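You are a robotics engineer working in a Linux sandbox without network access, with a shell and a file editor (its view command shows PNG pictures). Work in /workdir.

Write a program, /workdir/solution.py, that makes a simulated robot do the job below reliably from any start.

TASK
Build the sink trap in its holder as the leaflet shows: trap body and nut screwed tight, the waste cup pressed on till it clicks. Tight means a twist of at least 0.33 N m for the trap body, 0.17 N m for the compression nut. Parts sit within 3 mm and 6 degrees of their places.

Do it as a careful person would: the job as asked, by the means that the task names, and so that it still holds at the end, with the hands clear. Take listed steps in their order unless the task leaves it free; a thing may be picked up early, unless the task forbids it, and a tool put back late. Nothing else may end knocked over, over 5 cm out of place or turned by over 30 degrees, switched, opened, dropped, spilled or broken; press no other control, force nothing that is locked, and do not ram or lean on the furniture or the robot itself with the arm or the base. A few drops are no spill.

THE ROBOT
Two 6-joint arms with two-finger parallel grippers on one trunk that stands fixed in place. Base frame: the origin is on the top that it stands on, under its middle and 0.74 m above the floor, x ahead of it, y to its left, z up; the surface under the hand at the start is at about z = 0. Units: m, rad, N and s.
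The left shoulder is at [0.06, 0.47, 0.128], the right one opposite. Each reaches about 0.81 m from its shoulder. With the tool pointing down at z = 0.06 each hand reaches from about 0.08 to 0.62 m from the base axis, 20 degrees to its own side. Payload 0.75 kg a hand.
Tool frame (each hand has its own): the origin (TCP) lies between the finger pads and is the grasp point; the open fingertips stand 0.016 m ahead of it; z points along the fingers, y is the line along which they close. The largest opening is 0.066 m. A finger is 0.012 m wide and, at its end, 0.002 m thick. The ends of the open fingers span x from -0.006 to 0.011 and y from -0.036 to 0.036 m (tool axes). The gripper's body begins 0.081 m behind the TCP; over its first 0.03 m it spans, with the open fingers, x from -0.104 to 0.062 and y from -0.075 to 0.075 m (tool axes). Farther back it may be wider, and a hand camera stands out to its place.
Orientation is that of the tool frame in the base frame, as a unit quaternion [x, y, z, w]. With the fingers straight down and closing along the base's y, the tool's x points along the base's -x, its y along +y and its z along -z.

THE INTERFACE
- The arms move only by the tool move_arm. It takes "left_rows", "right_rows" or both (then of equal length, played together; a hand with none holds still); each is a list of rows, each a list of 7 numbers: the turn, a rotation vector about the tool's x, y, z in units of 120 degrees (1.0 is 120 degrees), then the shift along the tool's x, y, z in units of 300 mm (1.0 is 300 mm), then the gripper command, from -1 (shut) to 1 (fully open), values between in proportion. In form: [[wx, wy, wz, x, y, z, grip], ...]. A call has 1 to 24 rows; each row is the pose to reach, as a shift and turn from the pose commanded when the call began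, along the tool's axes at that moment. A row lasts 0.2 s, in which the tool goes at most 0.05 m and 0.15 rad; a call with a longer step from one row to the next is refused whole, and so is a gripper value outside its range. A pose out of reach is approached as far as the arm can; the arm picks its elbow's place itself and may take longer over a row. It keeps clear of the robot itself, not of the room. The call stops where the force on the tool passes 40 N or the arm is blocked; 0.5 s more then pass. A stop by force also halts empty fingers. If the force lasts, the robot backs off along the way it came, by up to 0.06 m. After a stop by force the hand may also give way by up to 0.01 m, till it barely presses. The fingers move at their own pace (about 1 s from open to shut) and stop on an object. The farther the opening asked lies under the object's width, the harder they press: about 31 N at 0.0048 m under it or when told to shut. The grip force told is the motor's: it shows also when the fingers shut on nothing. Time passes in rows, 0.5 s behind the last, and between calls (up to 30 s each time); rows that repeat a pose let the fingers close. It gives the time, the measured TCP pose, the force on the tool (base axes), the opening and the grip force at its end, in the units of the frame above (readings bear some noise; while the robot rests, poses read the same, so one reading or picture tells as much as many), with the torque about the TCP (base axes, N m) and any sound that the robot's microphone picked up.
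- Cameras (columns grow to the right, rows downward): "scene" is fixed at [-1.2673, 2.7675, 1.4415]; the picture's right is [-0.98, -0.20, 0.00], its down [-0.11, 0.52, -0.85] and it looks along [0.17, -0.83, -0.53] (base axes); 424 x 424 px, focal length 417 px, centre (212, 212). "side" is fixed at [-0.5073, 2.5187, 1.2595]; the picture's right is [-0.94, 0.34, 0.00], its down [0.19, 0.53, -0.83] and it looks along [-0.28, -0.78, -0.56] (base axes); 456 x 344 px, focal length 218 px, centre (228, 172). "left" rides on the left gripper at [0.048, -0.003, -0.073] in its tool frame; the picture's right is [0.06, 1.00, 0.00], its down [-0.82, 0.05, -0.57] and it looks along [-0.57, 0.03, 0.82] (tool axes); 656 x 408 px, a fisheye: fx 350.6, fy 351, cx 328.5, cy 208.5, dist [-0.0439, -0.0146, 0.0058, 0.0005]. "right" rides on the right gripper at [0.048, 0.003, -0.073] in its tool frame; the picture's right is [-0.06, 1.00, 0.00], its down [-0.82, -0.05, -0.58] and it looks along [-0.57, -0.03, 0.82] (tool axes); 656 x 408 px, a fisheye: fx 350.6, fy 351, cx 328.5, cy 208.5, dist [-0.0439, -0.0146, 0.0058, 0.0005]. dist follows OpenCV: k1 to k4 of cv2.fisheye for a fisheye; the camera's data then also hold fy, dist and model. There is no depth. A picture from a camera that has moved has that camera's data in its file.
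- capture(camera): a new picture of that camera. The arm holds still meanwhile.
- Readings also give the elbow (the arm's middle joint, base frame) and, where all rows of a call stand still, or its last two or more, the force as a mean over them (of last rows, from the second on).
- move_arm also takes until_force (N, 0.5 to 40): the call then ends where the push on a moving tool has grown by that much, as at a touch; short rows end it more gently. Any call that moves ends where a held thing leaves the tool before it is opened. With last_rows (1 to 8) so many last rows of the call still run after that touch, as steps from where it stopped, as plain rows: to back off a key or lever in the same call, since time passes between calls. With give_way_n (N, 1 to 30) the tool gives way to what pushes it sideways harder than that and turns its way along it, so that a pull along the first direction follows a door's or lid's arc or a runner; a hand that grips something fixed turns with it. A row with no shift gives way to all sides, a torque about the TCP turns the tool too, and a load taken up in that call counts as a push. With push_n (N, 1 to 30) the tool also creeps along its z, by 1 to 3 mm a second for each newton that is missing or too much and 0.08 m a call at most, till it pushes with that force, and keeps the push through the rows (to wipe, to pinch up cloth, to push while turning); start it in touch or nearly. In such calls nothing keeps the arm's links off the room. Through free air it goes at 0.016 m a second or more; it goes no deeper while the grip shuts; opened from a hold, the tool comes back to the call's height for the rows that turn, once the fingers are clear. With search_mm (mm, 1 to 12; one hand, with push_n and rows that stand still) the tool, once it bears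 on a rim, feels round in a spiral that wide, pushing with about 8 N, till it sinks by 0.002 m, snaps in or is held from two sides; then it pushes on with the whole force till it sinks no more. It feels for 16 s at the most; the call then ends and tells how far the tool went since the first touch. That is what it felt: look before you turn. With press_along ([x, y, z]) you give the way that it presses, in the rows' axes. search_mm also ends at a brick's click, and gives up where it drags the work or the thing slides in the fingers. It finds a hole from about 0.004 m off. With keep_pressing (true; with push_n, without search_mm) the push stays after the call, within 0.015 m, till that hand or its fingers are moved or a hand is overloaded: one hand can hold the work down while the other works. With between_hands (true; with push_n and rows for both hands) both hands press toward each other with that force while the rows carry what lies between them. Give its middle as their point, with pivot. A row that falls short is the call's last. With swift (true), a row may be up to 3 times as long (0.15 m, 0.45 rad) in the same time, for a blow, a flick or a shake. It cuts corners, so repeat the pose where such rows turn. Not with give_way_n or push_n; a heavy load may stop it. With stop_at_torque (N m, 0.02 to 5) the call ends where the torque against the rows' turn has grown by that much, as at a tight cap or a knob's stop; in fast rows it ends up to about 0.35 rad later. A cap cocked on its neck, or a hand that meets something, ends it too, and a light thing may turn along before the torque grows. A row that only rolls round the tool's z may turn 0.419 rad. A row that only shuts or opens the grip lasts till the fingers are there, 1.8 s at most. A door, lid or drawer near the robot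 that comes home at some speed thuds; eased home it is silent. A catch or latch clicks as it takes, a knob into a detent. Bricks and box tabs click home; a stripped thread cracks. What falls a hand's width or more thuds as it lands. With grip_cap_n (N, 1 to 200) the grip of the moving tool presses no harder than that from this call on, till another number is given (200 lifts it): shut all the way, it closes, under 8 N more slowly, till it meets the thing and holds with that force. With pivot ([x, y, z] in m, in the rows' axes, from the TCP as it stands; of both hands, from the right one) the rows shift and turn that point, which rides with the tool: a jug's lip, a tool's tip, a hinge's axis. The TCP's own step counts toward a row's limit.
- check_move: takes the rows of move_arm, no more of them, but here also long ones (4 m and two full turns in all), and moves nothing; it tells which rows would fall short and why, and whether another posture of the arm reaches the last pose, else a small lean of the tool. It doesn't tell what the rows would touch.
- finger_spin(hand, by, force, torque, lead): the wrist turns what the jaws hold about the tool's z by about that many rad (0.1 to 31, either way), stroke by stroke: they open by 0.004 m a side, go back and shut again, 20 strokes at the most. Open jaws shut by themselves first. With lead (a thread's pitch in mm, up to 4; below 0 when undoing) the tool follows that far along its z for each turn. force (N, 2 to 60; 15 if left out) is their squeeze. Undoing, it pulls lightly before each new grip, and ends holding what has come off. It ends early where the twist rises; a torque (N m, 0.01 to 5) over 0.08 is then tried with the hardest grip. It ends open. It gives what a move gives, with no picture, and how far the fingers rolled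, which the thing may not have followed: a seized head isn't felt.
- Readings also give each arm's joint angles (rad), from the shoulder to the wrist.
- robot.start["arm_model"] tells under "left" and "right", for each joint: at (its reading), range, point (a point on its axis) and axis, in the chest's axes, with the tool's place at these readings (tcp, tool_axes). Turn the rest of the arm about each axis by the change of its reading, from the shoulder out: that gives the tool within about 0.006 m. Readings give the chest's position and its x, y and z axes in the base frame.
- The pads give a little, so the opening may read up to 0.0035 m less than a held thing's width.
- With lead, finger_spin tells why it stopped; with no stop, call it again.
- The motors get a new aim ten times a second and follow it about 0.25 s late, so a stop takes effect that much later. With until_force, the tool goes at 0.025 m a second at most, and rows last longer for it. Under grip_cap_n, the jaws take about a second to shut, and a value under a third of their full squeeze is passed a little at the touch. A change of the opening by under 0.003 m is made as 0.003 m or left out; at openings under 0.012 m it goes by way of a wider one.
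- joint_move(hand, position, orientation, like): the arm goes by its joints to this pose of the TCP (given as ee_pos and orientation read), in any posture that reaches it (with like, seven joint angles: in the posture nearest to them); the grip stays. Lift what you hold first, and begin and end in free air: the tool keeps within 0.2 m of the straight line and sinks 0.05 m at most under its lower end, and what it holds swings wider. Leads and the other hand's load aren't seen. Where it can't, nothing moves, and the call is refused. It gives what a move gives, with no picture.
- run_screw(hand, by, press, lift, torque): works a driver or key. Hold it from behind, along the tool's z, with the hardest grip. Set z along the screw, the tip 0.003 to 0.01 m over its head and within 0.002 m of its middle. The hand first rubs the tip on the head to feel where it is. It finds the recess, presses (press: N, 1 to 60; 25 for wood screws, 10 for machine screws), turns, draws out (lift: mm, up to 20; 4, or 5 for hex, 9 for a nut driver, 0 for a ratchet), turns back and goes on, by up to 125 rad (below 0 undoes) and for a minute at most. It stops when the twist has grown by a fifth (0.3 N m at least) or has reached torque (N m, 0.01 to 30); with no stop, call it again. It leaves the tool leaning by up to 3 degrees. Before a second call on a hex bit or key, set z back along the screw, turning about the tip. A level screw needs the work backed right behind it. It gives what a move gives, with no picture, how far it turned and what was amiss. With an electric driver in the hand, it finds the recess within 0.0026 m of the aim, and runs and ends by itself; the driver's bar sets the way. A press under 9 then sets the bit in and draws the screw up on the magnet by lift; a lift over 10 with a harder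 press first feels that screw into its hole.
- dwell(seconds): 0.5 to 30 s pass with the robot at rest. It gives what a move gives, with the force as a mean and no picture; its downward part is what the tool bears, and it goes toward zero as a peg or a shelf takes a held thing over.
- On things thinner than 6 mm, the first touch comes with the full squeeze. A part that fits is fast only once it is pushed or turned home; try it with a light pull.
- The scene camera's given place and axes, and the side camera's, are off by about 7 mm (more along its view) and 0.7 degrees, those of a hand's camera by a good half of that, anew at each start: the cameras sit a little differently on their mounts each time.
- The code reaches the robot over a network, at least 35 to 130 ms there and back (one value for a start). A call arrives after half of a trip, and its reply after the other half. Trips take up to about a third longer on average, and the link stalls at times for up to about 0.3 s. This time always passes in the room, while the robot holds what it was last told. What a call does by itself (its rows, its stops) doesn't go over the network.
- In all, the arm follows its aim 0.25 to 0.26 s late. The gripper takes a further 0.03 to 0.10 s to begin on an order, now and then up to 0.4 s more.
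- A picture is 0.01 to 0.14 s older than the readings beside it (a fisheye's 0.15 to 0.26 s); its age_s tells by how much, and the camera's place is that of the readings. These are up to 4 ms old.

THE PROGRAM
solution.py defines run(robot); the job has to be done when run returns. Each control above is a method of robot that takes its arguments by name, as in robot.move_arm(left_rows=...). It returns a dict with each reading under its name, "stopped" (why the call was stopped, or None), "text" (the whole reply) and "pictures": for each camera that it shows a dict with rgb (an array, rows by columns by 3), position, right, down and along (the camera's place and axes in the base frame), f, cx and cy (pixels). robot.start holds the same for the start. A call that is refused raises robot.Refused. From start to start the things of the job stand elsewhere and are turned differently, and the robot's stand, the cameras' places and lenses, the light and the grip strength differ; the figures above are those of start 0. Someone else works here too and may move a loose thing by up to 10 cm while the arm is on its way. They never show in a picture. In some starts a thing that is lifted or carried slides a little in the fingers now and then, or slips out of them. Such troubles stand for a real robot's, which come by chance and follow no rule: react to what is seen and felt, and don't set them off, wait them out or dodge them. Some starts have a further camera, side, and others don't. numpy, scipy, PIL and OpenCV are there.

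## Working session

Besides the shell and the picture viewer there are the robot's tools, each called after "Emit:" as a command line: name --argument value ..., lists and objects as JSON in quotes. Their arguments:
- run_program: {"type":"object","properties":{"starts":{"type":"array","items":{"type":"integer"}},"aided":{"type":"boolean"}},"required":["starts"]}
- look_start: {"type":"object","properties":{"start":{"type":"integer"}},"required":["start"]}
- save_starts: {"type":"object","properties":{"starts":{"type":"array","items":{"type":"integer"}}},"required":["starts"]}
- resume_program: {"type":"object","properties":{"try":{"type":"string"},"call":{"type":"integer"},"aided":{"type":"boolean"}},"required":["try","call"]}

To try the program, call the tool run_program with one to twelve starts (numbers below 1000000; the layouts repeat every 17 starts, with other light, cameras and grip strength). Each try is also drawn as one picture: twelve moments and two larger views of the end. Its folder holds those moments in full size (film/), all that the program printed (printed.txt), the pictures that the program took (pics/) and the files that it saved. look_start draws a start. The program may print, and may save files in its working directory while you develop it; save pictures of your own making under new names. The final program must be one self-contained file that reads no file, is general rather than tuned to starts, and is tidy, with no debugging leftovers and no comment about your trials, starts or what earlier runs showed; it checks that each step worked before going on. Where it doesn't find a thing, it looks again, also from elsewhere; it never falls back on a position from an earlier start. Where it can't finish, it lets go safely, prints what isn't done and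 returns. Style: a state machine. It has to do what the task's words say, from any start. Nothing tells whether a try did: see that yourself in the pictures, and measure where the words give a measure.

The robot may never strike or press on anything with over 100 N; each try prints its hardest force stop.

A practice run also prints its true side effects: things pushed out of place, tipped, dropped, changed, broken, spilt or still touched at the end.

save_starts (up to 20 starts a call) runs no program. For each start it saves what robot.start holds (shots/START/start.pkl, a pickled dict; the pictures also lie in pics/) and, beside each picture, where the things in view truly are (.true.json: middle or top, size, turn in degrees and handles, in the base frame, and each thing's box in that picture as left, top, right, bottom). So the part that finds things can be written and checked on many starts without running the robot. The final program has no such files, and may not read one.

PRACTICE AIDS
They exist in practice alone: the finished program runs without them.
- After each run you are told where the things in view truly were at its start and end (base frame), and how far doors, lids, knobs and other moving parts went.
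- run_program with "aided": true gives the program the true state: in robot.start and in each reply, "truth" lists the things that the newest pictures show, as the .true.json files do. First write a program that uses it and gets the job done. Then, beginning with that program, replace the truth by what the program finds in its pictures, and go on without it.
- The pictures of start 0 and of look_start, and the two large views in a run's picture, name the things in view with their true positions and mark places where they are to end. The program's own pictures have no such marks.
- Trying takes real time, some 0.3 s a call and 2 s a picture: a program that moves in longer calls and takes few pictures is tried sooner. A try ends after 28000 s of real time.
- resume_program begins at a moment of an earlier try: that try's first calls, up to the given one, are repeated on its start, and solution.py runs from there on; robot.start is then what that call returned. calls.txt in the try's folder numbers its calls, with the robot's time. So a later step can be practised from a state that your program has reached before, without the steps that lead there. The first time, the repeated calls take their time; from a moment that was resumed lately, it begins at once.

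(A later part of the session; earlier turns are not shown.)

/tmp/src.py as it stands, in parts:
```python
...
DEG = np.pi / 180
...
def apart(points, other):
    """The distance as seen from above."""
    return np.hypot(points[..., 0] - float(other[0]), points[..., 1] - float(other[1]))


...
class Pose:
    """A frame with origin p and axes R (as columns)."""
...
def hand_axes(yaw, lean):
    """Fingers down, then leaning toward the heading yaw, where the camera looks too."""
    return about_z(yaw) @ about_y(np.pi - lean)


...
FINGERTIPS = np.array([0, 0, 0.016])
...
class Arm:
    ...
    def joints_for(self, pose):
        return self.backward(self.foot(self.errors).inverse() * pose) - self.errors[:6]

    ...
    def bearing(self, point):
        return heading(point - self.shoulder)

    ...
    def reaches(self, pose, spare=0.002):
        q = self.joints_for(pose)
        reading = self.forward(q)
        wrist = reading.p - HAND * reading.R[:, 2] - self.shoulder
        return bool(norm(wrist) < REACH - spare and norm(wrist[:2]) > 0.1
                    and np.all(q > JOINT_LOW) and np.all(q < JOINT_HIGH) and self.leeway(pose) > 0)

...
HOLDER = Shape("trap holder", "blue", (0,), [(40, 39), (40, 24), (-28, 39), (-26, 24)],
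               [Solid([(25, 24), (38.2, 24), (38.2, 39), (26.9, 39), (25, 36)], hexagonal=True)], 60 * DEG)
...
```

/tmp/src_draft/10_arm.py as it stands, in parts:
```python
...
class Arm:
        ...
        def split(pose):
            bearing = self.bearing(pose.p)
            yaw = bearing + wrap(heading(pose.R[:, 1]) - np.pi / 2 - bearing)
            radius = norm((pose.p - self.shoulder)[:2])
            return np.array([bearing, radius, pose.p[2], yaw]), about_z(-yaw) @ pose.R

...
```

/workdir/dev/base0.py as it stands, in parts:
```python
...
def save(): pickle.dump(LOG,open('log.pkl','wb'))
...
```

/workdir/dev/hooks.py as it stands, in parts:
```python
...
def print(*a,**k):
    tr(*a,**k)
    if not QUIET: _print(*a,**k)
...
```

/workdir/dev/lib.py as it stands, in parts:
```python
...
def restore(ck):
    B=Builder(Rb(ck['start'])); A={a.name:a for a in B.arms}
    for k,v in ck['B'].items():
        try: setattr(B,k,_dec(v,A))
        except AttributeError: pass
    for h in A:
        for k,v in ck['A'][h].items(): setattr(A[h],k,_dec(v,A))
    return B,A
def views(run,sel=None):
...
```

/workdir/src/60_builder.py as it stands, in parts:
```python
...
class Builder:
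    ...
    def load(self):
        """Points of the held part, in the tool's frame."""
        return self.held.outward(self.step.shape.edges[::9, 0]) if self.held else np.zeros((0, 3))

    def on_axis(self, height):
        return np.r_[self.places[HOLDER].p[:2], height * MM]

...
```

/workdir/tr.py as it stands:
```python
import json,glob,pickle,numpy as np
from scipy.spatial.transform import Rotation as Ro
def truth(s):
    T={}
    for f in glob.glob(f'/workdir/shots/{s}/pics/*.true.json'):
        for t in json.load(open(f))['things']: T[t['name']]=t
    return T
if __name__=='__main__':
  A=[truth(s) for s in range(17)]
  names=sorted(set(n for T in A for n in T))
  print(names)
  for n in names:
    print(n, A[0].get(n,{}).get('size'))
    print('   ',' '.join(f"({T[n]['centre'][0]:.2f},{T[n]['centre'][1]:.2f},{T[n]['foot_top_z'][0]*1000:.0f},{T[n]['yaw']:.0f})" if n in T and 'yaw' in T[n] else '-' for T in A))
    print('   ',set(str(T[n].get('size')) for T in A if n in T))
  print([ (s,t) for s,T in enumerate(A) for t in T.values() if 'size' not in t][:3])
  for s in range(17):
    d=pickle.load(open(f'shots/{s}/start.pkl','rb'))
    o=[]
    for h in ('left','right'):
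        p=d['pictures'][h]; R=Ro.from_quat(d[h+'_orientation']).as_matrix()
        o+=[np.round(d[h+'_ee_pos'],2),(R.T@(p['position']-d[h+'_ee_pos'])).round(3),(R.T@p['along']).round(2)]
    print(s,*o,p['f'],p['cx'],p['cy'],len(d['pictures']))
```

Emit:
run_program --starts '[204,205,206,207,208,209,210,211]'

```text
start 204: the program ran to its end; ended at 1348 s after 1193 calls; force stops 0; side effects: none; picture: runs/055_start204/film.png
truly, at the start (base frame, m): trap holder middle [0.346, 0.06, 0.02], turned 132.0 degrees; trap bowl middle [0.364, 0.399, 0.035], turned -82.0 degrees; sediment catcher middle [0.382, 0.281, 0.034], turned -82.0 degrees; bowl seal middle [0.298, 0.268, 0.015], turned -82.0 degrees; inlet pipe middle [0.385, -0.15, 0.041], turned -90.0 degrees; pipe seal middle [0.3, -0.15, 0.016], turned -90.0 degrees; thrust ring middle [0.22, -0.15, 0.015], turned -90.0 degrees; strainer basket middle [0.307, -0.26, 0.02], turned -90.0 degrees; trap body middle [0.249, 0.405, 0.038], turned 146.0 degrees; compression nut middle [0.23, -0.26, 0.018], turned -90.0 degrees; waste cup middle [0.385, -0.26, 0.024], turned -90.0 degrees; black parts tray middle [0.305, -0.215, 0.008], turned -90.0 degrees; grey parts tray middle [0.299, 0.329, 0.008], turned -82.0 degrees; sink trap leaflet middle [0.598, 0.106, 0.133], turned -94.0 degrees; yellow t-shirt middle [0.398, -0.526, 0.036], its own corners (two of the hem, then the upper outer ends) [[0.362, -0.47, 0.006], [0.377, -0.509, 0.006], [0.348, -0.604, 0.009], [0.491, -0.488, 0.005]], the middle of its top edge [0.443, -0.605, 0.013], 25% lying open
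truly, at the end (base frame, m): trap holder middle [0.346, 0.06, 0.02], turned 131.0 degrees; trap bowl middle [0.346, 0.06, 0.056], turned -171.0 degrees; bowl seal middle [0.345, 0.061, 0.073], turned -134.0 degrees; inlet pipe middle [0.346, 0.06, 0.15], turned -79.0 degrees; strainer basket middle [0.345, 0.06, 0.208], turned -23.0 degrees; trap body middle [0.347, 0.051, 0.11], turned -83.0 degrees; compression nut middle [0.346, 0.06, 0.147], turned 144.0 degrees; waste cup middle [0.346, 0.06, 0.191], turned -30.0 degrees; grey parts tray middle [0.299, 0.329, 0.008], turned -82.0 degrees; yellow t-shirt middle [0.398, -0.526, 0.036], its own corners (two of the hem, then the upper outer ends) [[0.362, -0.47, 0.006], [0.377, -0.509, 0.006], [0.348, -0.604, 0.009], [0.491, -0.488, 0.005]], the middle of its top edge [0.443, -0.605, 0.013], 25% lying open; black parts tray middle [0.305, -0.215, 0.008], turned -90.0 degrees; washing basket middle [0.41, -0.518, 0.038], turned 180.0 degrees; sink trap leaflet middle [0.598, 0.106, 0.133], turned -94.0 degrees
truly, parts that move: mailer front wall turns from 90 (shut) to 0 (open) degrees: 0 at the start, 0 to 0 on the way, 0 at the end
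The sink trap is built.

start 205: the program ran to its end; ended at 1363 s after 1191 calls; force stops 0; side effects: none; picture: runs/055_start205/film.png
truly, at the start (base frame, m): trap holder middle [0.288, -0.024, 0.02], turned -105.0 degrees; trap bowl middle [0.337, 0.299, 0.035], turned -89.0 degrees; sediment catcher middle [0.34, 0.179, 0.034], turned -89.0 degrees; bowl seal middle [0.255, 0.177, 0.015], turned -89.0 degrees; inlet pipe middle [0.328, -0.262, 0.041], turned -88.0 degrees; pipe seal middle [0.243, -0.264, 0.016], turned -88.0 degrees; thrust ring middle [0.163, -0.267, 0.015], turned -88.0 degrees; strainer basket middle [0.254, -0.374, 0.02], turned -88.0 degrees; trap body middle [0.205, 0.382, 0.034], turned -59.0 degrees; compression nut middle [0.163, -0.365, 0.018], turned -77.0 degrees; waste cup middle [0.332, -0.372, 0.024], turned -88.0 degrees; sink trap leaflet middle [0.541, 0.075, 0.133], turned -97.0 degrees; grey parts tray middle [0.263, 0.237, 0.008], turned -89.0 degrees; black parts tray middle [0.25, -0.329, 0.008], turned -88.0 degrees; yellow t-shirt middle [0.348, -0.625, 0.036], its own corners (two of the hem, then the upper outer ends) [[0.313, -0.57, 0.006], [0.327, -0.609, 0.006], [0.299, -0.704, 0.009], [0.441, -0.588, 0.005]], the middle of its top edge [0.394, -0.705, 0.013], 25% lying open; washing basket middle [0.36, -0.618, 0.038], turned -180.0 degrees
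truly, at the end (base frame, m): trap holder middle [0.288, -0.024, 0.02], turned -105.0 degrees; trap bowl middle [0.288, -0.024, 0.056], turned -48.0 degrees; bowl seal middle [0.288, -0.025, 0.073], turned -143.0 degrees; pipe seal middle [0.288, -0.025, 0.148], turned -47.0 degrees; thrust ring middle [0.288, -0.025, 0.154], turned -47.0 degrees; strainer basket middle [0.287, -0.025, 0.208], turned -13.0 degrees; trap body middle [0.291, -0.015, 0.11], turned 72.0 degrees; compression nut middle [0.288, -0.024, 0.147], turned 103.0 degrees; waste cup middle [0.288, -0.025, 0.191], turned -101.0 degrees; black parts tray middle [0.25, -0.329, 0.008], turned -88.0 degrees; grey parts tray middle [0.263, 0.237, 0.008], turned -89.0 degrees; yellow t-shirt middle [0.348, -0.625, 0.036], its own corners (two of the hem, then the upper outer ends) [[0.313, -0.57, 0.006], [0.327, -0.609, 0.006], [0.299, -0.704, 0.009], [0.441, -0.588, 0.005]], the middle of its top edge [0.394, -0.705, 0.013], 25% lying open; washing basket middle [0.36, -0.618, 0.038], turned -180.0 degrees; sink trap leaflet middle [0.541, 0.075, 0.133], turned -97.0 degrees
truly, parts that move: mailer front wall turns from 90 (shut) to 0 (open) degrees: 0 at the start, 0 to 0 on the way, 0 at the end
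waste cup, find_trap: the holder is not in sight
The sink trap is built.

start 206: the program ran to its end; ended at 1359 s after 1101 calls; force stops 0; side effects: none; picture: runs/055_start206/film.png
truly, at the start (base frame, m): trap holder middle [0.412, 0.071, 0.02], turned 140.0 degrees; trap bowl middle [0.43, 0.395, 0.035], turned -90.0 degrees; sediment catcher middle [0.43, 0.275, 0.034], turned -90.0 degrees; bowl seal middle [0.345, 0.275, 0.015], turned -90.0 degrees; inlet pipe middle [0.453, -0.15, 0.041], turned -96.0 degrees; pipe seal middle [0.368, -0.141, 0.016], turned -96.0 degrees; thrust ring middle [0.289, -0.132, 0.015], turned -96.0 degrees; strainer basket middle [0.364, -0.251, 0.02], turned -96.0 degrees; trap body middle [0.327, 0.405, 0.038], turned -131.0 degrees; compression nut middle [0.26, -0.261, 0.018], turned 118.0 degrees; waste cup middle [0.441, -0.259, 0.024], turned -96.0 degrees; grey parts tray middle [0.355, 0.335, 0.008], turned -90.0 degrees; black parts tray middle [0.366, -0.206, 0.008], turned -96.0 degrees; sink trap leaflet middle [0.649, 0.003, 0.133], turned -91.0 degrees
truly, at the end (base frame, m): trap holder middle [0.412, 0.072, 0.02], turned 140.0 degrees; trap bowl middle [0.412, 0.072, 0.056], turned -163.0 degrees; bowl seal middle [0.412, 0.071, 0.073], turned -131.0 degrees; inlet pipe middle [0.412, 0.071, 0.15], turned -80.0 degrees; strainer basket middle [0.411, 0.071, 0.208], turned -44.0 degrees; trap body middle [0.422, 0.072, 0.11], turned 3.0 degrees; compression nut middle [0.412, 0.072, 0.147], turned -9.0 degrees; waste cup middle [0.412, 0.071, 0.191], turned -39.0 degrees; grey parts tray middle [0.355, 0.335, 0.008], turned -90.0 degrees; black parts tray middle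 [0.366, -0.206, 0.008], turned -96.0 degrees; yellow t-shirt middle [0.448, -0.526, 0.036], its own corners (two of the hem, then the upper outer ends) [[0.412, -0.47, 0.006], [0.427, -0.509, 0.006], [0.398, -0.604, 0.009], [0.541, -0.488, 0.005]], the middle of its top edge [0.493, -0.605, 0.013], 25% lying open; washing basket middle [0.46, -0.518, 0.038], turned 180.0 degrees
strainer basket, carry: stopped in row 6 (right hand): the held thing left the tool; the commanded pose is now the measured one
The sink trap is built.

start 207: the program ran to its end; ended at 1348 s after 1135 calls; force stops 0; side effects: none; picture: runs/055_start207/film.png
truly, at the start (base frame, m): trap holder middle [0.193, 0.081, 0.02], turned -179.0 degrees; trap bowl middle [0.353, 0.37, 0.035], turned -95.0 degrees; sediment catcher middle [0.342, 0.251, 0.034], turned -95.0 degrees; bowl seal middle [0.258, 0.258, 0.015], turned -95.0 degrees; inlet pipe middle [0.321, -0.151, 0.041], turned -87.0 degrees; pipe seal middle [0.236, -0.156, 0.016], turned -87.0 degrees; thrust ring middle [0.156, -0.161, 0.015], turned -87.0 degrees; strainer basket middle [0.25, -0.266, 0.02], turned -87.0 degrees; trap body middle [0.223, 0.355, 0.038], turned 69.0 degrees; compression nut middle [0.173, -0.27, 0.018], turned -87.0 degrees; waste cup middle [0.327, -0.261, 0.024], turned -87.0 degrees; black parts tray middle [0.245, -0.221, 0.008], turned -87.0 degrees; grey parts tray middle [0.273, 0.317, 0.008], turned -95.0 degrees; sink trap leaflet middle [0.532, 0.103, 0.133], turned -90.0 degrees; yellow t-shirt middle [0.348, -0.526, 0.036], its own corners (two of the hem, then the upper outer ends) [[0.312, -0.47, 0.006], [0.327, -0.509, 0.006], [0.298, -0.604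, 0.009], [0.441, -0.488, 0.005]], the middle of its top edge [0.393, -0.605, 0.013], 25% lying open; washing basket middle [0.36, -0.518, 0.038], turned 180.0 degrees
truly, at the end (base frame, m): trap holder middle [0.193, 0.081, 0.02], turned -179.0 degrees; trap bowl middle [0.193, 0.081, 0.056], turned -62.0 degrees; bowl seal middle [0.193, 0.08, 0.073], turned -1.0 degrees; inlet pipe middle [0.193, 0.081, 0.15], turned -66.0 degrees; trap body middle [0.184, 0.077, 0.11], turned -158.0 degrees; compression nut middle [0.193, 0.081, 0.147], turned 166.0 degrees; waste cup middle [0.193, 0.081, 0.191], turned -3.0 degrees; grey parts tray middle [0.273, 0.317, 0.008], turned -95.0 degrees; yellow t-shirt middle [0.348, -0.526, 0.036], its own corners (two of the hem, then the upper outer ends) [[0.312, -0.47, 0.006], [0.327, -0.509, 0.006], [0.298, -0.604, 0.009], [0.441, -0.488, 0.005]], the middle of its top edge [0.393, -0.605, 0.013], 25% lying open; washing basket middle [0.36, -0.518, 0.038], turned 180.0 degrees; black parts tray middle [0.245, -0.221, 0.008], turned -87.0 degrees; sink trap leaflet middle [0.532, 0.103, 0.133], turned -90.0 degrees
The sink trap is built.

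start 208: the program ran to its end; ended at 1328 s after 1187 calls; force stops 0; side effects: none; picture: runs/055_start208/film.png
truly, at the start (base frame, m): trap holder middle [0.263, 0.003, 0.02], turned -36.0 degrees; trap bowl middle [0.397, 0.334, 0.035], turned -85.0 degrees; sediment catcher middle [0.407, 0.215, 0.034], turned -85.0 degrees; bowl seal middle [0.322, 0.207, 0.015], turned -85.0 degrees; inlet pipe middle [0.395, -0.205, 0.041], turned -87.0 degrees; pipe seal middle [0.31, -0.209, 0.016], turned -87.0 degrees; thrust ring middle [0.231, -0.213, 0.015], turned -87.0 degrees; strainer basket middle [0.323, -0.318, 0.02], turned -87.0 degrees; trap body middle [0.29, 0.444, 0.034], turned -29.0 degrees; compression nut middle [0.123, -0.327, 0.014], turned -67.0 degrees; waste cup middle [0.401, -0.315, 0.024], turned -87.0 degrees; black parts tray middle [0.319, -0.274, 0.008], turned -87.0 degrees; sink trap leaflet middle [0.582, -0.002, 0.133], turned -90.0 degrees; grey parts tray middle [0.327, 0.268, 0.008], turned -85.0 degrees
truly, at the end (base frame, m): trap holder middle [0.263, 0.003, 0.02], turned -37.0 degrees; trap bowl middle [0.263, 0.003, 0.056], turned -99.0 degrees; bowl seal middle [0.263, 0.003, 0.073], turned -136.0 degrees; inlet pipe middle [0.262, 0.002, 0.15], turned -91.0 degrees; strainer basket middle [0.262, 0.002, 0.208], turned -5.0 degrees; trap body middle [0.266, 0.012, 0.11], turned 68.0 degrees; compression nut middle [0.263, 0.003, 0.147], turned 127.0 degrees; waste cup middle [0.262, 0.002, 0.191], turned -105.0 degrees; black parts tray middle [0.318, -0.274, 0.008], turned -87.0 degrees; grey parts tray middle [0.327, 0.268, 0.008], turned -85.0 degrees; yellow t-shirt middle [0.398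, -0.576, 0.036], its own corners (two of the hem, then the upper outer ends) [[0.362, -0.52, 0.006], [0.377, -0.559, 0.006], [0.348, -0.654, 0.009], [0.491, -0.538, 0.005]], the middle of its top edge [0.443, -0.655, 0.013], 25% lying open; washing basket middle [0.41, -0.568, 0.038], turned 180.0 degrees
The sink trap is built.

start 209: the program ran to its end; ended at 1202 s after 1049 calls; force stops 0; side effects: none; picture: runs/055_start209/film.png
truly, at the start (base frame, m): trap holder middle [0.339, 0.054, 0.02], turned 135.0 degrees; trap bowl middle [0.376, 0.389, 0.035], turned -87.0 degrees; sediment catcher middle [0.383, 0.269, 0.034], turned -87.0 degrees; bowl seal middle [0.298, 0.264, 0.015], turned -87.0 degrees; inlet pipe middle [0.388, -0.15, 0.041], turned -87.0 degrees; pipe seal middle [0.303, -0.155, 0.016], turned -87.0 degrees; thrust ring middle [0.223, -0.159, 0.015], turned -87.0 degrees; strainer basket middle [0.317, -0.264, 0.02], turned -87.0 degrees; trap body middle [0.268, 0.367, 0.038], turned -149.0 degrees; compression nut middle [0.158, -0.255, 0.014], turned -154.0 degrees; waste cup middle [0.395, -0.259, 0.024], turned -87.0 degrees; black parts tray middle [0.312, -0.219, 0.008], turned -87.0 degrees; sink trap leaflet middle [0.584, 0.141, 0.133], turned -86.0 degrees; grey parts tray middle [0.304, 0.325, 0.008], turned -87.0 degrees; yellow t-shirt middle [0.398, -0.526, 0.036], its own corners (two of the hem, then the upper outer ends) [[0.362, -0.47, 0.006], [0.377, -0.509, 0.006], [0.348, -0.604, 0.009], [0.491, -0.488, 0.005]], the middle of its top edge [0.443, -0.605, 0.013], 25% lying open; washing basket middle [0.41, -0.518, 0.038], turned 180.0 degrees
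truly, at the end (base frame, m): trap holder middle [0.339, 0.054, 0.02], turned 135.0 degrees; trap bowl middle [0.339, 0.054, 0.056], turned -168.0 degrees; bowl seal middle [0.339, 0.055, 0.073], turned -135.0 degrees; inlet pipe middle [0.34, 0.055, 0.15], turned -65.0 degrees; strainer basket middle [0.339, 0.054, 0.208], turned -19.0 degrees; trap body middle [0.349, 0.052, 0.11], turned -12.0 degrees; compression nut middle [0.339, 0.054, 0.147], turned 81.0 degrees; waste cup middle [0.34, 0.055, 0.191], turned -73.0 degrees; grey parts tray middle [0.304, 0.325, 0.008], turned -87.0 degrees; yellow t-shirt middle [0.398, -0.526, 0.036], its own corners (two of the hem, then the upper outer ends) [[0.362, -0.47, 0.006], [0.377, -0.509, 0.006], [0.348, -0.604, 0.009], [0.491, -0.488, 0.005]], the middle of its top edge [0.443, -0.605, 0.013], 25% lying open; black parts tray middle [0.312, -0.219, 0.008], turned -87.0 degrees; washing basket middle [0.41, -0.518, 0.038], turned 180.0 degrees; sink trap leaflet middle [0.584, 0.141, 0.133], turned -86.0 degrees
The sink trap is built.

start 210: the program ran to its end; ended at 1347 s after 1227 calls; force stops 0; side effects: none; picture: runs/055_start210/film.png
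truly, at the start (base frame, m): trap holder middle [0.259, 0.074, 0.02], turned -24.0 degrees; trap bowl middle [0.37, 0.404, 0.035], turned -89.0 degrees; sediment catcher middle [0.371, 0.284, 0.034], turned -89.0 degrees; bowl seal middle [0.286, 0.283, 0.015], turned -89.0 degrees; inlet pipe middle [0.39, -0.148, 0.041], turned -84.0 degrees; pipe seal middle [0.306, -0.156, 0.016], turned -84.0 degrees; thrust ring middle [0.226, -0.164, 0.015], turned -84.0 degrees; strainer basket middle [0.324, -0.265, 0.02], turned -84.0 degrees; trap body middle [0.221, 0.411, 0.038], turned 18.0 degrees; compression nut middle [0.101, -0.311, 0.014], turned 93.0 degrees; waste cup middle [0.402, -0.257, 0.024], turned -84.0 degrees; black parts tray middle [0.317, -0.22, 0.008], turned -84.0 degrees; grey parts tray middle [0.296, 0.343, 0.008], turned -89.0 degrees; sink trap leaflet middle [0.597, 0.119, 0.133], turned -95.0 degrees; yellow t-shirt middle [0.398, -0.526, 0.036], its own corners (two of the hem, then the upper outer ends) [[0.362, -0.47, 0.006], [0.377, -0.509, 0.006], [0.348, -0.604, 0.009], [0.491, -0.488, 0.005]], the middle of its top edge [0.443, -0.605, 0.013], 25% lying open; washing basket middle [0.41, -0.518, 0.038], turned 180.0 degrees
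truly, at the end (base frame, m): trap holder middle [0.259, 0.074, 0.02], turned -24.0 degrees; trap bowl middle [0.259, 0.074, 0.056], turned -147.0 degrees; inlet pipe middle [0.259, 0.074, 0.15], turned -66.0 degrees; trap body middle [0.251, 0.079, 0.11], turned 147.0 degrees; compression nut middle [0.259, 0.074, 0.147], turned -97.0 degrees; waste cup middle [0.259, 0.074, 0.191], turned -16.0 degrees; grey parts tray middle [0.296, 0.343, 0.008], turned -90.0 degrees; black parts tray middle [0.318, -0.22, 0.008], turned -84.0 degrees; yellow t-shirt middle [0.398, -0.526, 0.036], its own corners (two of the hem, then the upper outer ends) [[0.362, -0.47, 0.006], [0.377, -0.509, 0.006], [0.348, -0.604, 0.009], [0.491, -0.488, 0.005]], the middle of its top edge [0.443, -0.605, 0.013], 25% lying open; washing basket middle [0.41, -0.518, 0.038], turned 180.0 degrees; sink trap leaflet middle [0.597, 0.119, 0.133], turned -95.0 degrees
truly, parts that move: mailer left front ear turns from 90 (shut) to 0 (open) degrees: -0 at the start, -0 to -0 on the way, -0 at the end; mailer front wall turns from 90 (shut) to 0 (open) degrees: 0 at the start, 0 to 0 on the way, 0 at the end; mailer left inner wall turns from 90 (shut) to 0 (open) degrees: 0 at the start, 0 to 0 on the way, 0 at the end; mailer right inner wall turns from 90 (shut) to 0 (open) degrees: 0 at the start, 0 to 0 on the way, 0 at the end; mailer right outer wall turns from 90 (shut) to 0 (open) degrees: -0 at the start, -0 to -0 on the way, -0 at the end
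The sink trap is built.

start 211: the program ran to its end; ended at 1502 s after 1322 calls; force stops 0; side effects: none; picture: runs/055_start211/film.png
truly, at the start (base frame, m): trap holder middle [0.294, 0.005, 0.02], turned 165.0 degrees; trap bowl middle [0.359, 0.309, 0.035], turned -93.0 degrees; sediment catcher middle [0.353, 0.189, 0.034], turned -93.0 degrees; bowl seal middle [0.268, 0.194, 0.015], turned -93.0 degrees; inlet pipe middle [0.336, -0.21, 0.041], turned -96.0 degrees; pipe seal middle [0.251, -0.201, 0.016], turned -96.0 degrees; thrust ring middle [0.172, -0.193, 0.015], turned -96.0 degrees; strainer basket middle [0.247, -0.311, 0.02], turned -96.0 degrees; trap body middle [0.231, 0.3, 0.038], turned -7.0 degrees; compression nut middle [0.17, -0.304, 0.018], turned -96.0 degrees; waste cup middle [0.325, -0.319, 0.024], turned -96.0 degrees; sink trap leaflet middle [0.552, 0.01, 0.133], turned -89.0 degrees; grey parts tray middle [0.281, 0.253, 0.008], turned -93.0 degrees; black parts tray middle [0.25, -0.266, 0.008], turned -96.0 degrees
truly, at the end (base frame, m): trap holder middle [0.294, 0.005, 0.02], turned 164.0 degrees; trap bowl middle [0.294, 0.005, 0.056], turned -78.0 degrees; inlet pipe middle [0.294, 0.006, 0.15], turned -106.0 degrees; strainer basket middle [0.294, 0.005, 0.208], turned -11.0 degrees; trap body middle [0.286, 0.011, 0.11], turned 143.0 degrees; compression nut middle [0.294, 0.005, 0.147], turned 45.0 degrees; waste cup middle [0.294, 0.006, 0.191], turned -4.0 degrees; black parts tray middle [0.25, -0.267, 0.008], turned -96.0 degrees; grey parts tray middle [0.281, 0.253, 0.008], turned -93.0 degrees; yellow t-shirt middle [0.348, -0.575, 0.036], its own corners (two of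 the hem, then the upper outer ends) [[0.313, -0.52, 0.006], [0.327, -0.559, 0.006], [0.298, -0.654, 0.009], [0.441, -0.538, 0.005]], the middle of its top edge [0.394, -0.655, 0.013], 25% lying open; washing basket middle [0.36, -0.568, 0.038], turned -180.0 degrees
trap body, tighten: it is not tight yet
The sink trap is built.
```

```bash
cd /workdir; cp solution.py dev/final_055.py; ls runs/055_start207 runs/055_start207/film; ls runs/055_start207/pics | tail -4; python3 -c "
from PIL import Image
import glob
ims=[]
for s in (207,210,206,205):
    f=sorted(glob.glob(f'runs/055_start{s}/pics/*.png'),key=lambda p:int(p.split('/')[-1].split('_')[0]))[-1]
    ims.append(Image.open(f).crop((178,54,478,354)))
o=Image.new('RGB',(1200,300))
for i,m in enumerate(ims): o.paste(m,(300*i,0))
o.save('/tmp/a.png')"
```

```text
runs/055_start207:
calls.txt
film
film.png
pics
printed.txt
solution.py

runs/055_start207/film:
00_0s.png
01_41s.png
02_103s.png
03_163s.png
04_230s.png
05_324s.png
06_450s.png
07_625s.png
08_820s.png
09_1009s.png
10_1180s.png
11_1348s.png
954_left.json
954_left.png
956_left.json
956_left.png
```

View /tmp/a.png

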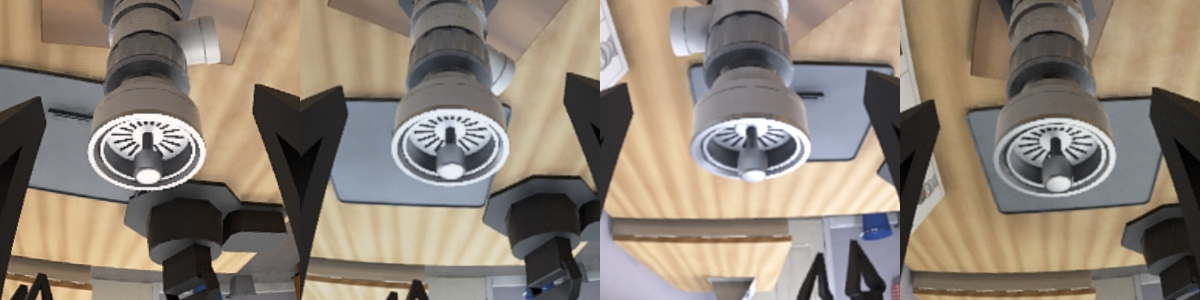

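```bash
cd /workdir; cat dev/lib.py | head -60; for r in runs/04[0-9]_* runs/05[0-4]_*; do [ -f $r/trace.txt ] && { n=$(grep -c '^== ' $r/trace.txt); e=$(grep -E '^(search|trap) |left the tool' $r/trace.txt | grep -v 'trap holder\|trap bowl,\|trap body,' | cut -c1-60 | tr '\n' ';'); [ -n "$e" ] && echo "$r $n $e"; }; done; ls runs | awk -F_ '{print $1}' | uniq -c | tail -25 | tr '\n' ';'
```

```text
import glob,time
from u import *
exec(compile(''.join(open(f).read() for f in sorted(glob.glob('/workdir/src/*.py'))),'src','exec'))
open('/tmp/src.py','w').write(''.join(open(f).read() for f in sorted(glob.glob('/workdir/src/*.py'))))
class Rb:
    def check_move(s,**k): return {"text":""}
    def __init__(s,st): s.start=st
BY={s.name:s for s in SHAPES}
def tfoot(t):
    o=np.r_[t['centre'][:2],t['foot_top_z'][0]]
    if t['name']=='trap body': o=o-about_z(np.radians(t['yaw']))@[.01,0,0]
    return Pose(o,about_z(t['yaw']*DEG))
def survey(path):
    st,L=pickle.load(open(path,'rb')); rb=Rb(st); A={h:Arm(rb,h) for h in('left','right')}; V=[]
    for tag,h,rep,p,tr in L:
        A[h].reply=rep; V.append(View(A[h],p))
    return A,V
def over(v,items,k=2,mask=True):
    im=cv2.resize(v.picture['rgb'].astype(np.uint8),None,fx=k,fy=k,interpolation=cv2.INTER_CUBIC)
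    if mask:
        cs,_=cv2.findContours(cv2.resize(v.free,None,fx=k,fy=k),cv2.RETR_LIST,cv2.CHAIN_APPROX_NONE); cv2.drawContours(im,cs,-1,(0,255,255))
    for sh,po in items:
        P,N=v.outline(sh,po,[i for i in items if i[0] is not sh and hasattr(i[0],'hides')])
        o,w=v.match(sh.tint,P,N,2); w=w/(1+(1.25*o)**2)
        for u,ww in zip(v.project(P),w): cv2.circle(im,tuple(np.round((u+.5)*k-.5).astype(int).tolist()),1 if k>1 else 0,(0,255,0) if ww>.5 else (255,0,255),-1)
    return im
SURV=sorted(glob.glob('/workdir/runs/00[89]_*/log.pkl'))
def _dec(x,A):
    if not isinstance(x,tuple): return x
    return {'#P':lambda:Pose(x[1],x[2]),'#S':lambda:BY[x[1]],'#A':lambda:A[x[1]],'#D':lambda:{_dec(k,A):_dec(v,A) for k,v in x[1]},'#L':lambda:[_dec(v,A) for v in x[1]]}[x[0]]()
def restore(ck):
    B=Builder(Rb(ck['start'])); A={a.name:a for a in B.arms}
    for k,v in ck['B'].items():
        try: setattr(B,k,_dec(v,A))
        except AttributeError: pass
    for h in A:
        for k,v in ck['A'][h].items(): setattr(A[h],k,_dec(v,A))
    return B,A
def views(run,sel=None):
    out=[]
    for path in sorted(glob.glob(f'/workdir/runs/{run}*/views.pkl')):
        f=open(path,'rb')
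        while 1:
            try: d=pickle.load(f)
            except EOFError: break
            if sel and not (sel(d) if callable(sel) else d['n'] in sel or d['tag'] in sel): continue
            B,A=restore(d); v=View(A[d['arm']],d['pic'],d.get('close',False)); v.B=B; v.n=d['n']; v.tag=d['tag']; v.run=path.split('/')[-2]; v.T={t['name']:t for t in d['truth'] or []}; out.append(v)
    return out
def moves(run):
    f=open(glob.glob(f'/workdir/runs/{run}*/moves.pkl')[0],'rb'); L=[]
    while 1:
        try: L.append(pickle.load(f))
        except EOFError: break
    return {k:np.array([d[k] for d in L]) for k in L[0]}
def tr(*a,**k): pass
runs/043_start132 92 search (np.float64(0.62), array([370.3 , 374.65,   3.73]));   #93 move_arm: stopped in row 6 (left hand): the held thin;search (np.float64(0.67), array([377.97, 329.91,   3.24]));
runs/044_start138 86 search (np.float64(0.47), array([353.23, 355.05,   3.4 ]));search (np.float64(0.9), array([337.32, -58.81,  -1.86]));
runs/044_start144 31    #333 move_arm: stopped in row 4 (left hand): the held thi;search None;search None;
runs/044_start145 88 search None;search (np.float64(0.53), array([ 119.67, -240.38,   -1.06]);
runs/044_start149 61 trap 0.31 [ 0.12 -0.43  0.92] 0.19410252029810415;search None;search None;
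runs/045_start138 23 trap 0.76 [ 0.86 -1.66 -0.27] -0.21971905015133086;search None;search None;
runs/046_start150 95 search None;search (np.float64(0.61), array([ 149.76, -250.47,   -2.12]);
runs/046_start151 84 trap 0.68 [-0.17 -0.05 -0.3 ] -0.30055437350755115;search None;search None;
runs/046_start155 93 search (np.float64(0.52), array([368.56, 355.74,   5.28]));
runs/054_start151 97 trap 0.62 [24.69 47.01 -0.68] 2.4331511474172136;
runs/054_start157 97 search (np.float64(0.61), array([339.59, 311.71,   3.6 ]));
runs/054_start159 95 search (np.float64(0.63), array([317.01, 341.47,   3.45]));
runs/054_start160 94 trap 0.76 [-87.16  22.39  -0.6 ] -0.2759817122581168;trap 0.4 [-0.71  0.2   0.21] 0.10447562709584259;
runs/054_start161 89 search (np.float64(0.67), array([400.88, 256.88,   5.19]));   #473 move_arm: stopped in row 1 (left hand): the held thi;
runs/054_start168 92 search (np.float64(0.65), array([ 169.94, -281.94,    0.05]);
      1 031;      1 032;      1 033;      1 034;      1 035;      8 036;      1 037;      1 038;      8 039;      1 040;      1 041;      1 042;      8 043;      8 044;      1 045;      8 046;      1 047;      1 048;      1 049;      1 050;      1 051;      1 052;      1 053;      8 054;      8 055;
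```

```bash
cd /workdir; grep -n capture runs/055_start205/calls.txt | tail -24 | cut -c1-80 | tr '\n' ';'; sed -n 1,3p runs/055_start205/calls.txt | cut -c1-300
```

```text
996:996 1152.4 s capture;999:999 1158.6 s capture;1017:1017 1182.2 s capture;1019:1019 1185.4 s capture;1024:1024 1192.0 s capture;1026:1026 1195.2 s capture;1029:1029 1200.7 s capture;1031:1031 1204.2 s capture;1033:1033 1207.2 s capture;1052:1052 1223.0 s capture;1055:1055 1229.2 s capture;1065:1065 1237.5 s capture;1076:1076 1248.6 s capture;1078:1078 1251.8 s capture;1122:1122 1291.2 s capture;1124:1124 1294.4 s capture;1127:1127 1300.5 s capture;1129:1129 1303.8 s capture;1133:1133 1307.9 s capture;1155:1155 1322.7 s capture;1158:1158 1329.0 s capture;1177:1177 1344.6 s capture;1188:1188 1355.3 s capture;1190:1190 1358.5 s capture;1 2.0 s move_arm
2 3.2 s move_arm
3 4.4 s move_arm
```

```bash
cd /workdir; python3 -c "
from PIL import Image
import glob
o=Image.new('RGB',(1500,600))
for i,n in enumerate((1017,1019,1024,1026,1029,1076,1078,1122,1124,1127)):
    f=glob.glob(f'runs/055_start205/pics/{n}_*.png')[0]
    o.paste(Image.open(f).crop((178,54,478,354)),(300*(i%5),300*(i//5)))
o.save('/tmp/a.png')"
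cat > dev/pm.py <<'EOF'
import pickle,glob,sys,numpy as np
for run in sys.argv[1:]:
  for path in sorted(glob.glob(f'/workdir/runs/{run}*/views.pkl')):
    f=open(path,'rb'); last={}; out=[]
    while 1:
        try: d=pickle.load(f)
        except EOFError: break
        for t in d['truth'] or []:
            p=np.array(t['centre'][:2]); n=t['name']
            if n in last and np.hypot(*(p-last[n][0]))>.012 and t['foot_top_z'][0]<.02 and last[n][2]<.02: out.append(f"{n} {last[n][1]}..{d['n']}{d['tag']} {((p-last[n][0])*1000).round()}")
            last[n]=(p,f"{d['n']}{d['tag']}",t['foot_top_z'][0])
    if out: print(path.split('/')[-2],'; '.join(out))
EOF
python3 dev/pm.py 02 03 043 044 046 054
```

```text
Traceback (most recent call last):
  File "<string>", line 6, in <module>
    f=glob.glob(f'runs/055_start205/pics/{n}_*.png')[0]
      ~~~~~~~~~~~~~~~~~~~~~~~~~~~~~~~~~~~~~~~~~~~~~~^^^
IndexError: list index out of range
Traceback (most recent call last):
  File "/workdir/dev/pm.py", line 11, in <module>
    last[n]=(p,f"{d['n']}{d['tag']}",t['foot_top_z'][0])
                                     ~^^^^^^^^^^^^^^
KeyError: 'foot_top_z'
```

View /tmp/a.png

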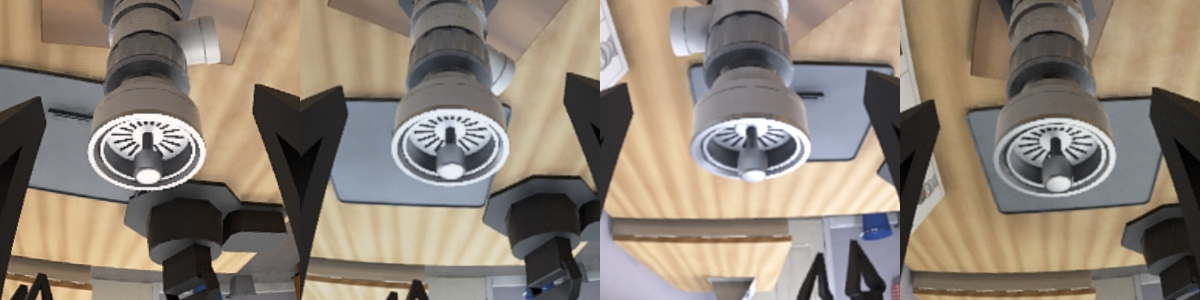

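```bash
cd /workdir; ls runs/055_start205/pics/*.png | xargs -n1 basename | sort -n | tail -24 | tr '\n' ' '; python3 -c "
from PIL import Image
import glob
o=Image.new('RGB',(1500,600))
F=sorted(glob.glob(f'runs/055_start205/pics/*.png'),key=lambda p:int(p.split('/')[-1].split('_')[0]))[-24:]
for i,k in enumerate((9,10,11,12,13,14,15,16,17,18)):
    o.paste(Image.open(F[k]).crop((178,54,478,354)),(300*(i%5),300*(i//5)))
o.save('/tmp/a.png')"
sed -i "s/            p=np.array/            if 'foot_top_z' not in t: continue\n            p=np.array/" dev/pm.py; python3 dev/pm.py 02 03 043 044 046 054; sed -n '1030,1130p' runs/055_start205/calls.txt | awk '{printf "%s%s ",$1,substr($4,1,2)}'
```

```text
1052_right.png 1055_right.png 1073_right.png 1075_right.png 1080_right.png 1082_right.png 1085_right.png 1088_right.png 1090_right.png 1109_right.png 1112_right.png 1122_right.png 1133_right.png 1135_right.png 1180_right.png 1182_right.png 1185_right.png 1187_right.png 1191_right.png 1213_right.png 1216_right.png 1236_right.png 1247_right.png 1249_right.png 021_start0 trap body 450survey..490locate [ 32. -37.]; trap body 490locate..510locate [ 9. -9.]
028_start10 bowl seal 2302pick..2542locate [17. 21.]
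030_start15 pipe seal 5365align..5445align [-4. 31.]
036_start105 trap body 1781inspect..1802locate [74.  0.]; trap body 1802locate..1822locate [12.  0.]
036_start106 trap body 450survey..490locate [53.  9.]
039_start111 trap body 2763locate..2783pick [65. 26.]
039_start112 trap body 2523locate..2573pick [ 21. -52.]
039_start113 sediment catcher 1221locate..1241locate [-23.  89.]
043_start132 trap bowl 430survey..470locate [-67. -20.]
044_start138 trap body 1210inspect..1231locate [ 24. -58.]
046_start155 sediment catcher 510locate..530locate [-57.  79.]
054_start151 trap holder 450survey..490locate [25. 48.]
054_start157 trap bowl 550locate..570pick [-52. -24.]
054_start159 trap bowl 530locate..550pick [-53. -58.]
054_start160 trap holder 490locate..510locate [-87.  23.]
054_start161 sediment catcher 510locate..530locate [-3. 61.]
054_start168 compression nut 7857locate..7877pick [-19.  73.]
1030mo 1031ca 1032mo 1033ca 1034mo 1035mo 1036mo 1037mo 1038mo 1039mo 1040mo 1041mo 1042mo 1043mo 1044mo 1045mo 1046mo 1047mo 1048mo 1049mo 1050mo 1051mo 1052ca 1053mo 1054mo 1055ca 1056mo 1057mo 1058mo 1059mo 1060mo 1061mo 1062mo 1063mo 1064mo 1065ca 1066mo 1067mo 1068mo 1069mo 1070mo 1071mo 1072mo 1073mo 1074mo 1075mo 1076ca 1077mo 1078ca 1079mo 1080mo 1081mo 1082mo 1083mo 1084mo 1085mo 1086mo 1087mo 1088mo 1089mo 1090mo 1091mo 1092mo 1093mo 1094mo 1095mo 1096mo 1097mo 1098mo 1099mo 1100mo 1101mo 1102mo 1103mo 1104mo 1105mo 1106mo 1107mo 1108mo 1109mo 1110mo 1111mo 1112mo 1113mo 1114mo 1115mo 1116mo 1117mo 1118mo 1119mo 1120mo 1121mo 1122ca 1123mo 1124ca 1125ch 1126mo 1127ca 1128mo 1129ca 1130ch 
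```

View /tmp/a.png

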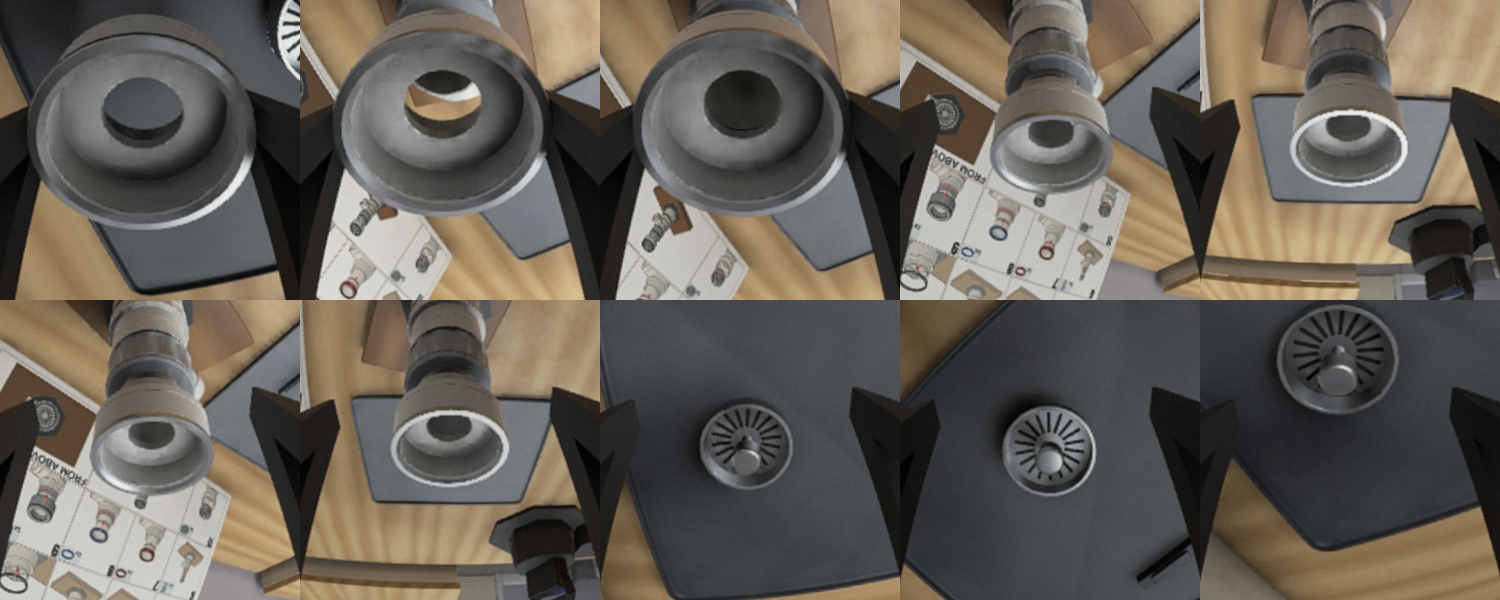

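```bash
cd /workdir; cat dev/mv3.py; ./c.sh 054_start16[18] '3' 'held|h\.|tighten|[0-9]+/|-[0-9]+/' | cut -c1-2500
```

```text
from lib import *
import sys
for path in sorted(glob.glob(f'/workdir/runs/{sys.argv[1]}*')):
  M=moves(path.split('/')[-1]); print(path[-12:])
  for i in np.where((M['rows']>=16)&np.char.endswith(M['tag'],'screw')&(M['gap']<.053))[0]:
    print(' ',M['tag'][i][0],'z%.0f'%(M['p'][i-2,2]/MM),((M['p'][i-1:i+4,2]-M['p'][i-2,2])/MM).round().astype(int),'xy',((M['p'][i,:2]-M['p'][i-2,:2])/MM).round().astype(int),'F',M['F'][i-1:i+1,2].round().astype(int),M['T'][i,2],end=';')
  print()

##### 054_start161
[3] LOC332 locate .47 643 [-.3 -.1 -2.2 0 0 .1] 172 PIC338 pick left lean 10 .54 245 [-.8 -.2 0] CAR358 ALI360 target .44 5 [2.3 2.9 -.4] INS362 miss [-.4 -.2 .2] 0 REL373 INS381 axis .54 527 [.8 -0 -1] 0 inspect .54 527 [0 -0 5] 120 SCR385 straddle left 2 144 71 stroke [-2.3 -2.3 -3.2] -72 .3 .02 .0391 stroke [-2 -3.5 -1.6] -72 11.1 .07 .04 stroke [-.2 -3.2 -6.7] -72 3.0 .05 .04 stroke [2.9 .8 -5] -72 4.3 .06 .0391 stroke [2.6 .2 -3.2] -72 5.7 .13 .0391 #473 move_arm: stopped in row 1 (left hand): the held thing left the tool trap body, screw: the fingers did not close on it REC473 INS476 axis .58 493 [-.8 .1 -3.9] 6 inspect .58 493 [-0 0 1.1] -114 SCR480 straddle left 2 144 71 stroke [-2.2 -1.1 2.1] -72 .5 .08 .04 stroke [-1.2 .3 -.8] -73 3.4 .09 .0403 #510 move_arm: stopped in row 6 (left hand): the torque grew by the amount asked stroke [-.6 -.7 -.6] 41 1.8 -.07 .0391 INS522 axis .58 478 [.4 0 -1.7] -9 inspect .58 480 [0 -0 -.6] -63 TIG526 straddle left 0 45 -6 hard 32.9 .0571 [-.5 -.6 .7] turned [-1.6 .6 -3.4 -22.6] .0554 [-.8 -1.1 12.7] INS600 axis .58 476 [-.2 -.3 .2] -9 inspect .59 476 [-0 0 -.4] -72
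##### 054_start168
[3] LOC322 locate .49 492 [-.2 -0 .7 -0 0 -1] -125 PIC327 pick left lean 5 .46 289 [.3 -.1 -0] CAR348 ALI350 target .81 25 [4.6 -2.5 1.9] INS351 miss [-.4 .7 -.8] 1 REL364 INS372 axis .52 497 [.3 -.4 .4] -1 inspect .52 497 [0 -0 6.4] -157 SCR376 straddle left 1 144 73 stroke [2.6 .9 -2.9] -71 10.2 .07 .0394 stroke [2.7 1.7 1.1] -70 -1.0 .07 .0391 trap body, screw: the fingers did not close on it REC412 INS415 axis .53 487 [-.6 1 -2.2] 22 inspect .53 487 [-0 0 4.1] -75 SCR419 straddle left 1 144 73 stroke [2 1.2 -.6] -70 10.4 .04 .04 stroke [3 .9 -.4] -70 1.7 .09 .0398 stroke [3.2 -.2 -1.2] -70 8.7 .05 .0391 stroke [2.7 .1 1.9] -70 3.9 .08 .0392 #499 move_arm: stopped in row 12 (left hand): the torque grew by the amount asked stroke [1.7 -2.4 -6.7] 18 7.6 -.04 .04 INS503 axis .51 497 [-.1 -1.4 -4.3] -24 inspect .51 498 [-0 -0 -.2] 20 TIG507 straddle left 0 45 75 hard 33.3 .0571 [-.4 .5 -.1] turned [-.3 .8 -.1 -6.1] .0571 [5.9 -9.1 13] INS567 axis .53 494 [0 .6 -.1] -6 inspect .52 494 [-0 -0 -.3] 15
```

```bash
cd /workdir/dev; cat mv2.py; cat > /tmp/r.py <<'EOF'
from lib import *
import pickle
for r in ('054_start161','054_start168','054_start151'):
    ck=pickle.load(open(glob.glob(f'/workdir/runs/{r}/ck/*_3screw.pkl')[0],'rb')); B,A=restore(ck)
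    print(r,B.places[HOLDER].p,[ (a.shoulder.round(3), round(apart(B.places[HOLDER].p,a.shoulder),3)) for a in B.arms])
    for a in B.arms:
        for h in (141,151,161,230):
            p=Pose(B.on_axis(h)+FINGERTIPS,hand_axes(a.bearing(B.on_axis(0)),0)); print(a.name,h,a.reaches(p),(a.joints_for(p)[1:3]/DEG).round(),end='; ')
        print()
a=B.arms[0]
for d in (.48,.50,.51,.52,.53,.54,.55,.56):
    pt=a.shoulder*[1,1,0]+[d*.6,-d*.8,.15]; p=Pose(pt+FINGERTIPS,hand_axes(a.bearing(pt),0)); print(d,(a.joints_for(p)[1:3]/DEG).round(),end='; ')
import tr as T
print()
for s in range(17):
    t=T.truth(s); h=[x for x in (t.values() if isinstance(t,dict) else t) if x['name']=='trap holder'][0]; c=np.array(h['centre']); print(s,c[:2],round(min(apart(c,a.shoulder) for a in B.arms),3),end='; ')
EOF
PYTHONPATH=.:.. python3 /tmp/r.py
```

```text
from lib import *
import sys
M=moves(sys.argv[1]); a,b=map(int,sys.argv[2].split('-')); out=[]
for i in np.where((M['n']>=a)&(M['n']<=b))[0]:
    d=(M['qc'][i]-M['qc'][i-1])/DEG; e=(M['qc'][i]-M['q'][i])/DEG
    out.append('%d r%d t%.1f dc(%.1f %.1f) e(%.1f %.1f) z%.0f F%d'%(M['n'][i],M['rows'][i],M['t'][i]-M['t'][i-1],d[1],d[2],e[1],e[2],M['p'][i,2]/MM,M['F'][i,1]))
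print(' | '.join(out))Traceback (most recent call last):
  File "/tmp/r.py", line 1, in <module>
    from lib import *
  File "/workdir/dev/lib.py", line 2, in <module>
    from u import *
  File "/workdir/dev/u.py", line 1, in <module>
    import pickle,cv2,numpy as np,sys,glob,json,os
ModuleNotFoundError: No module named 'cv2'
```

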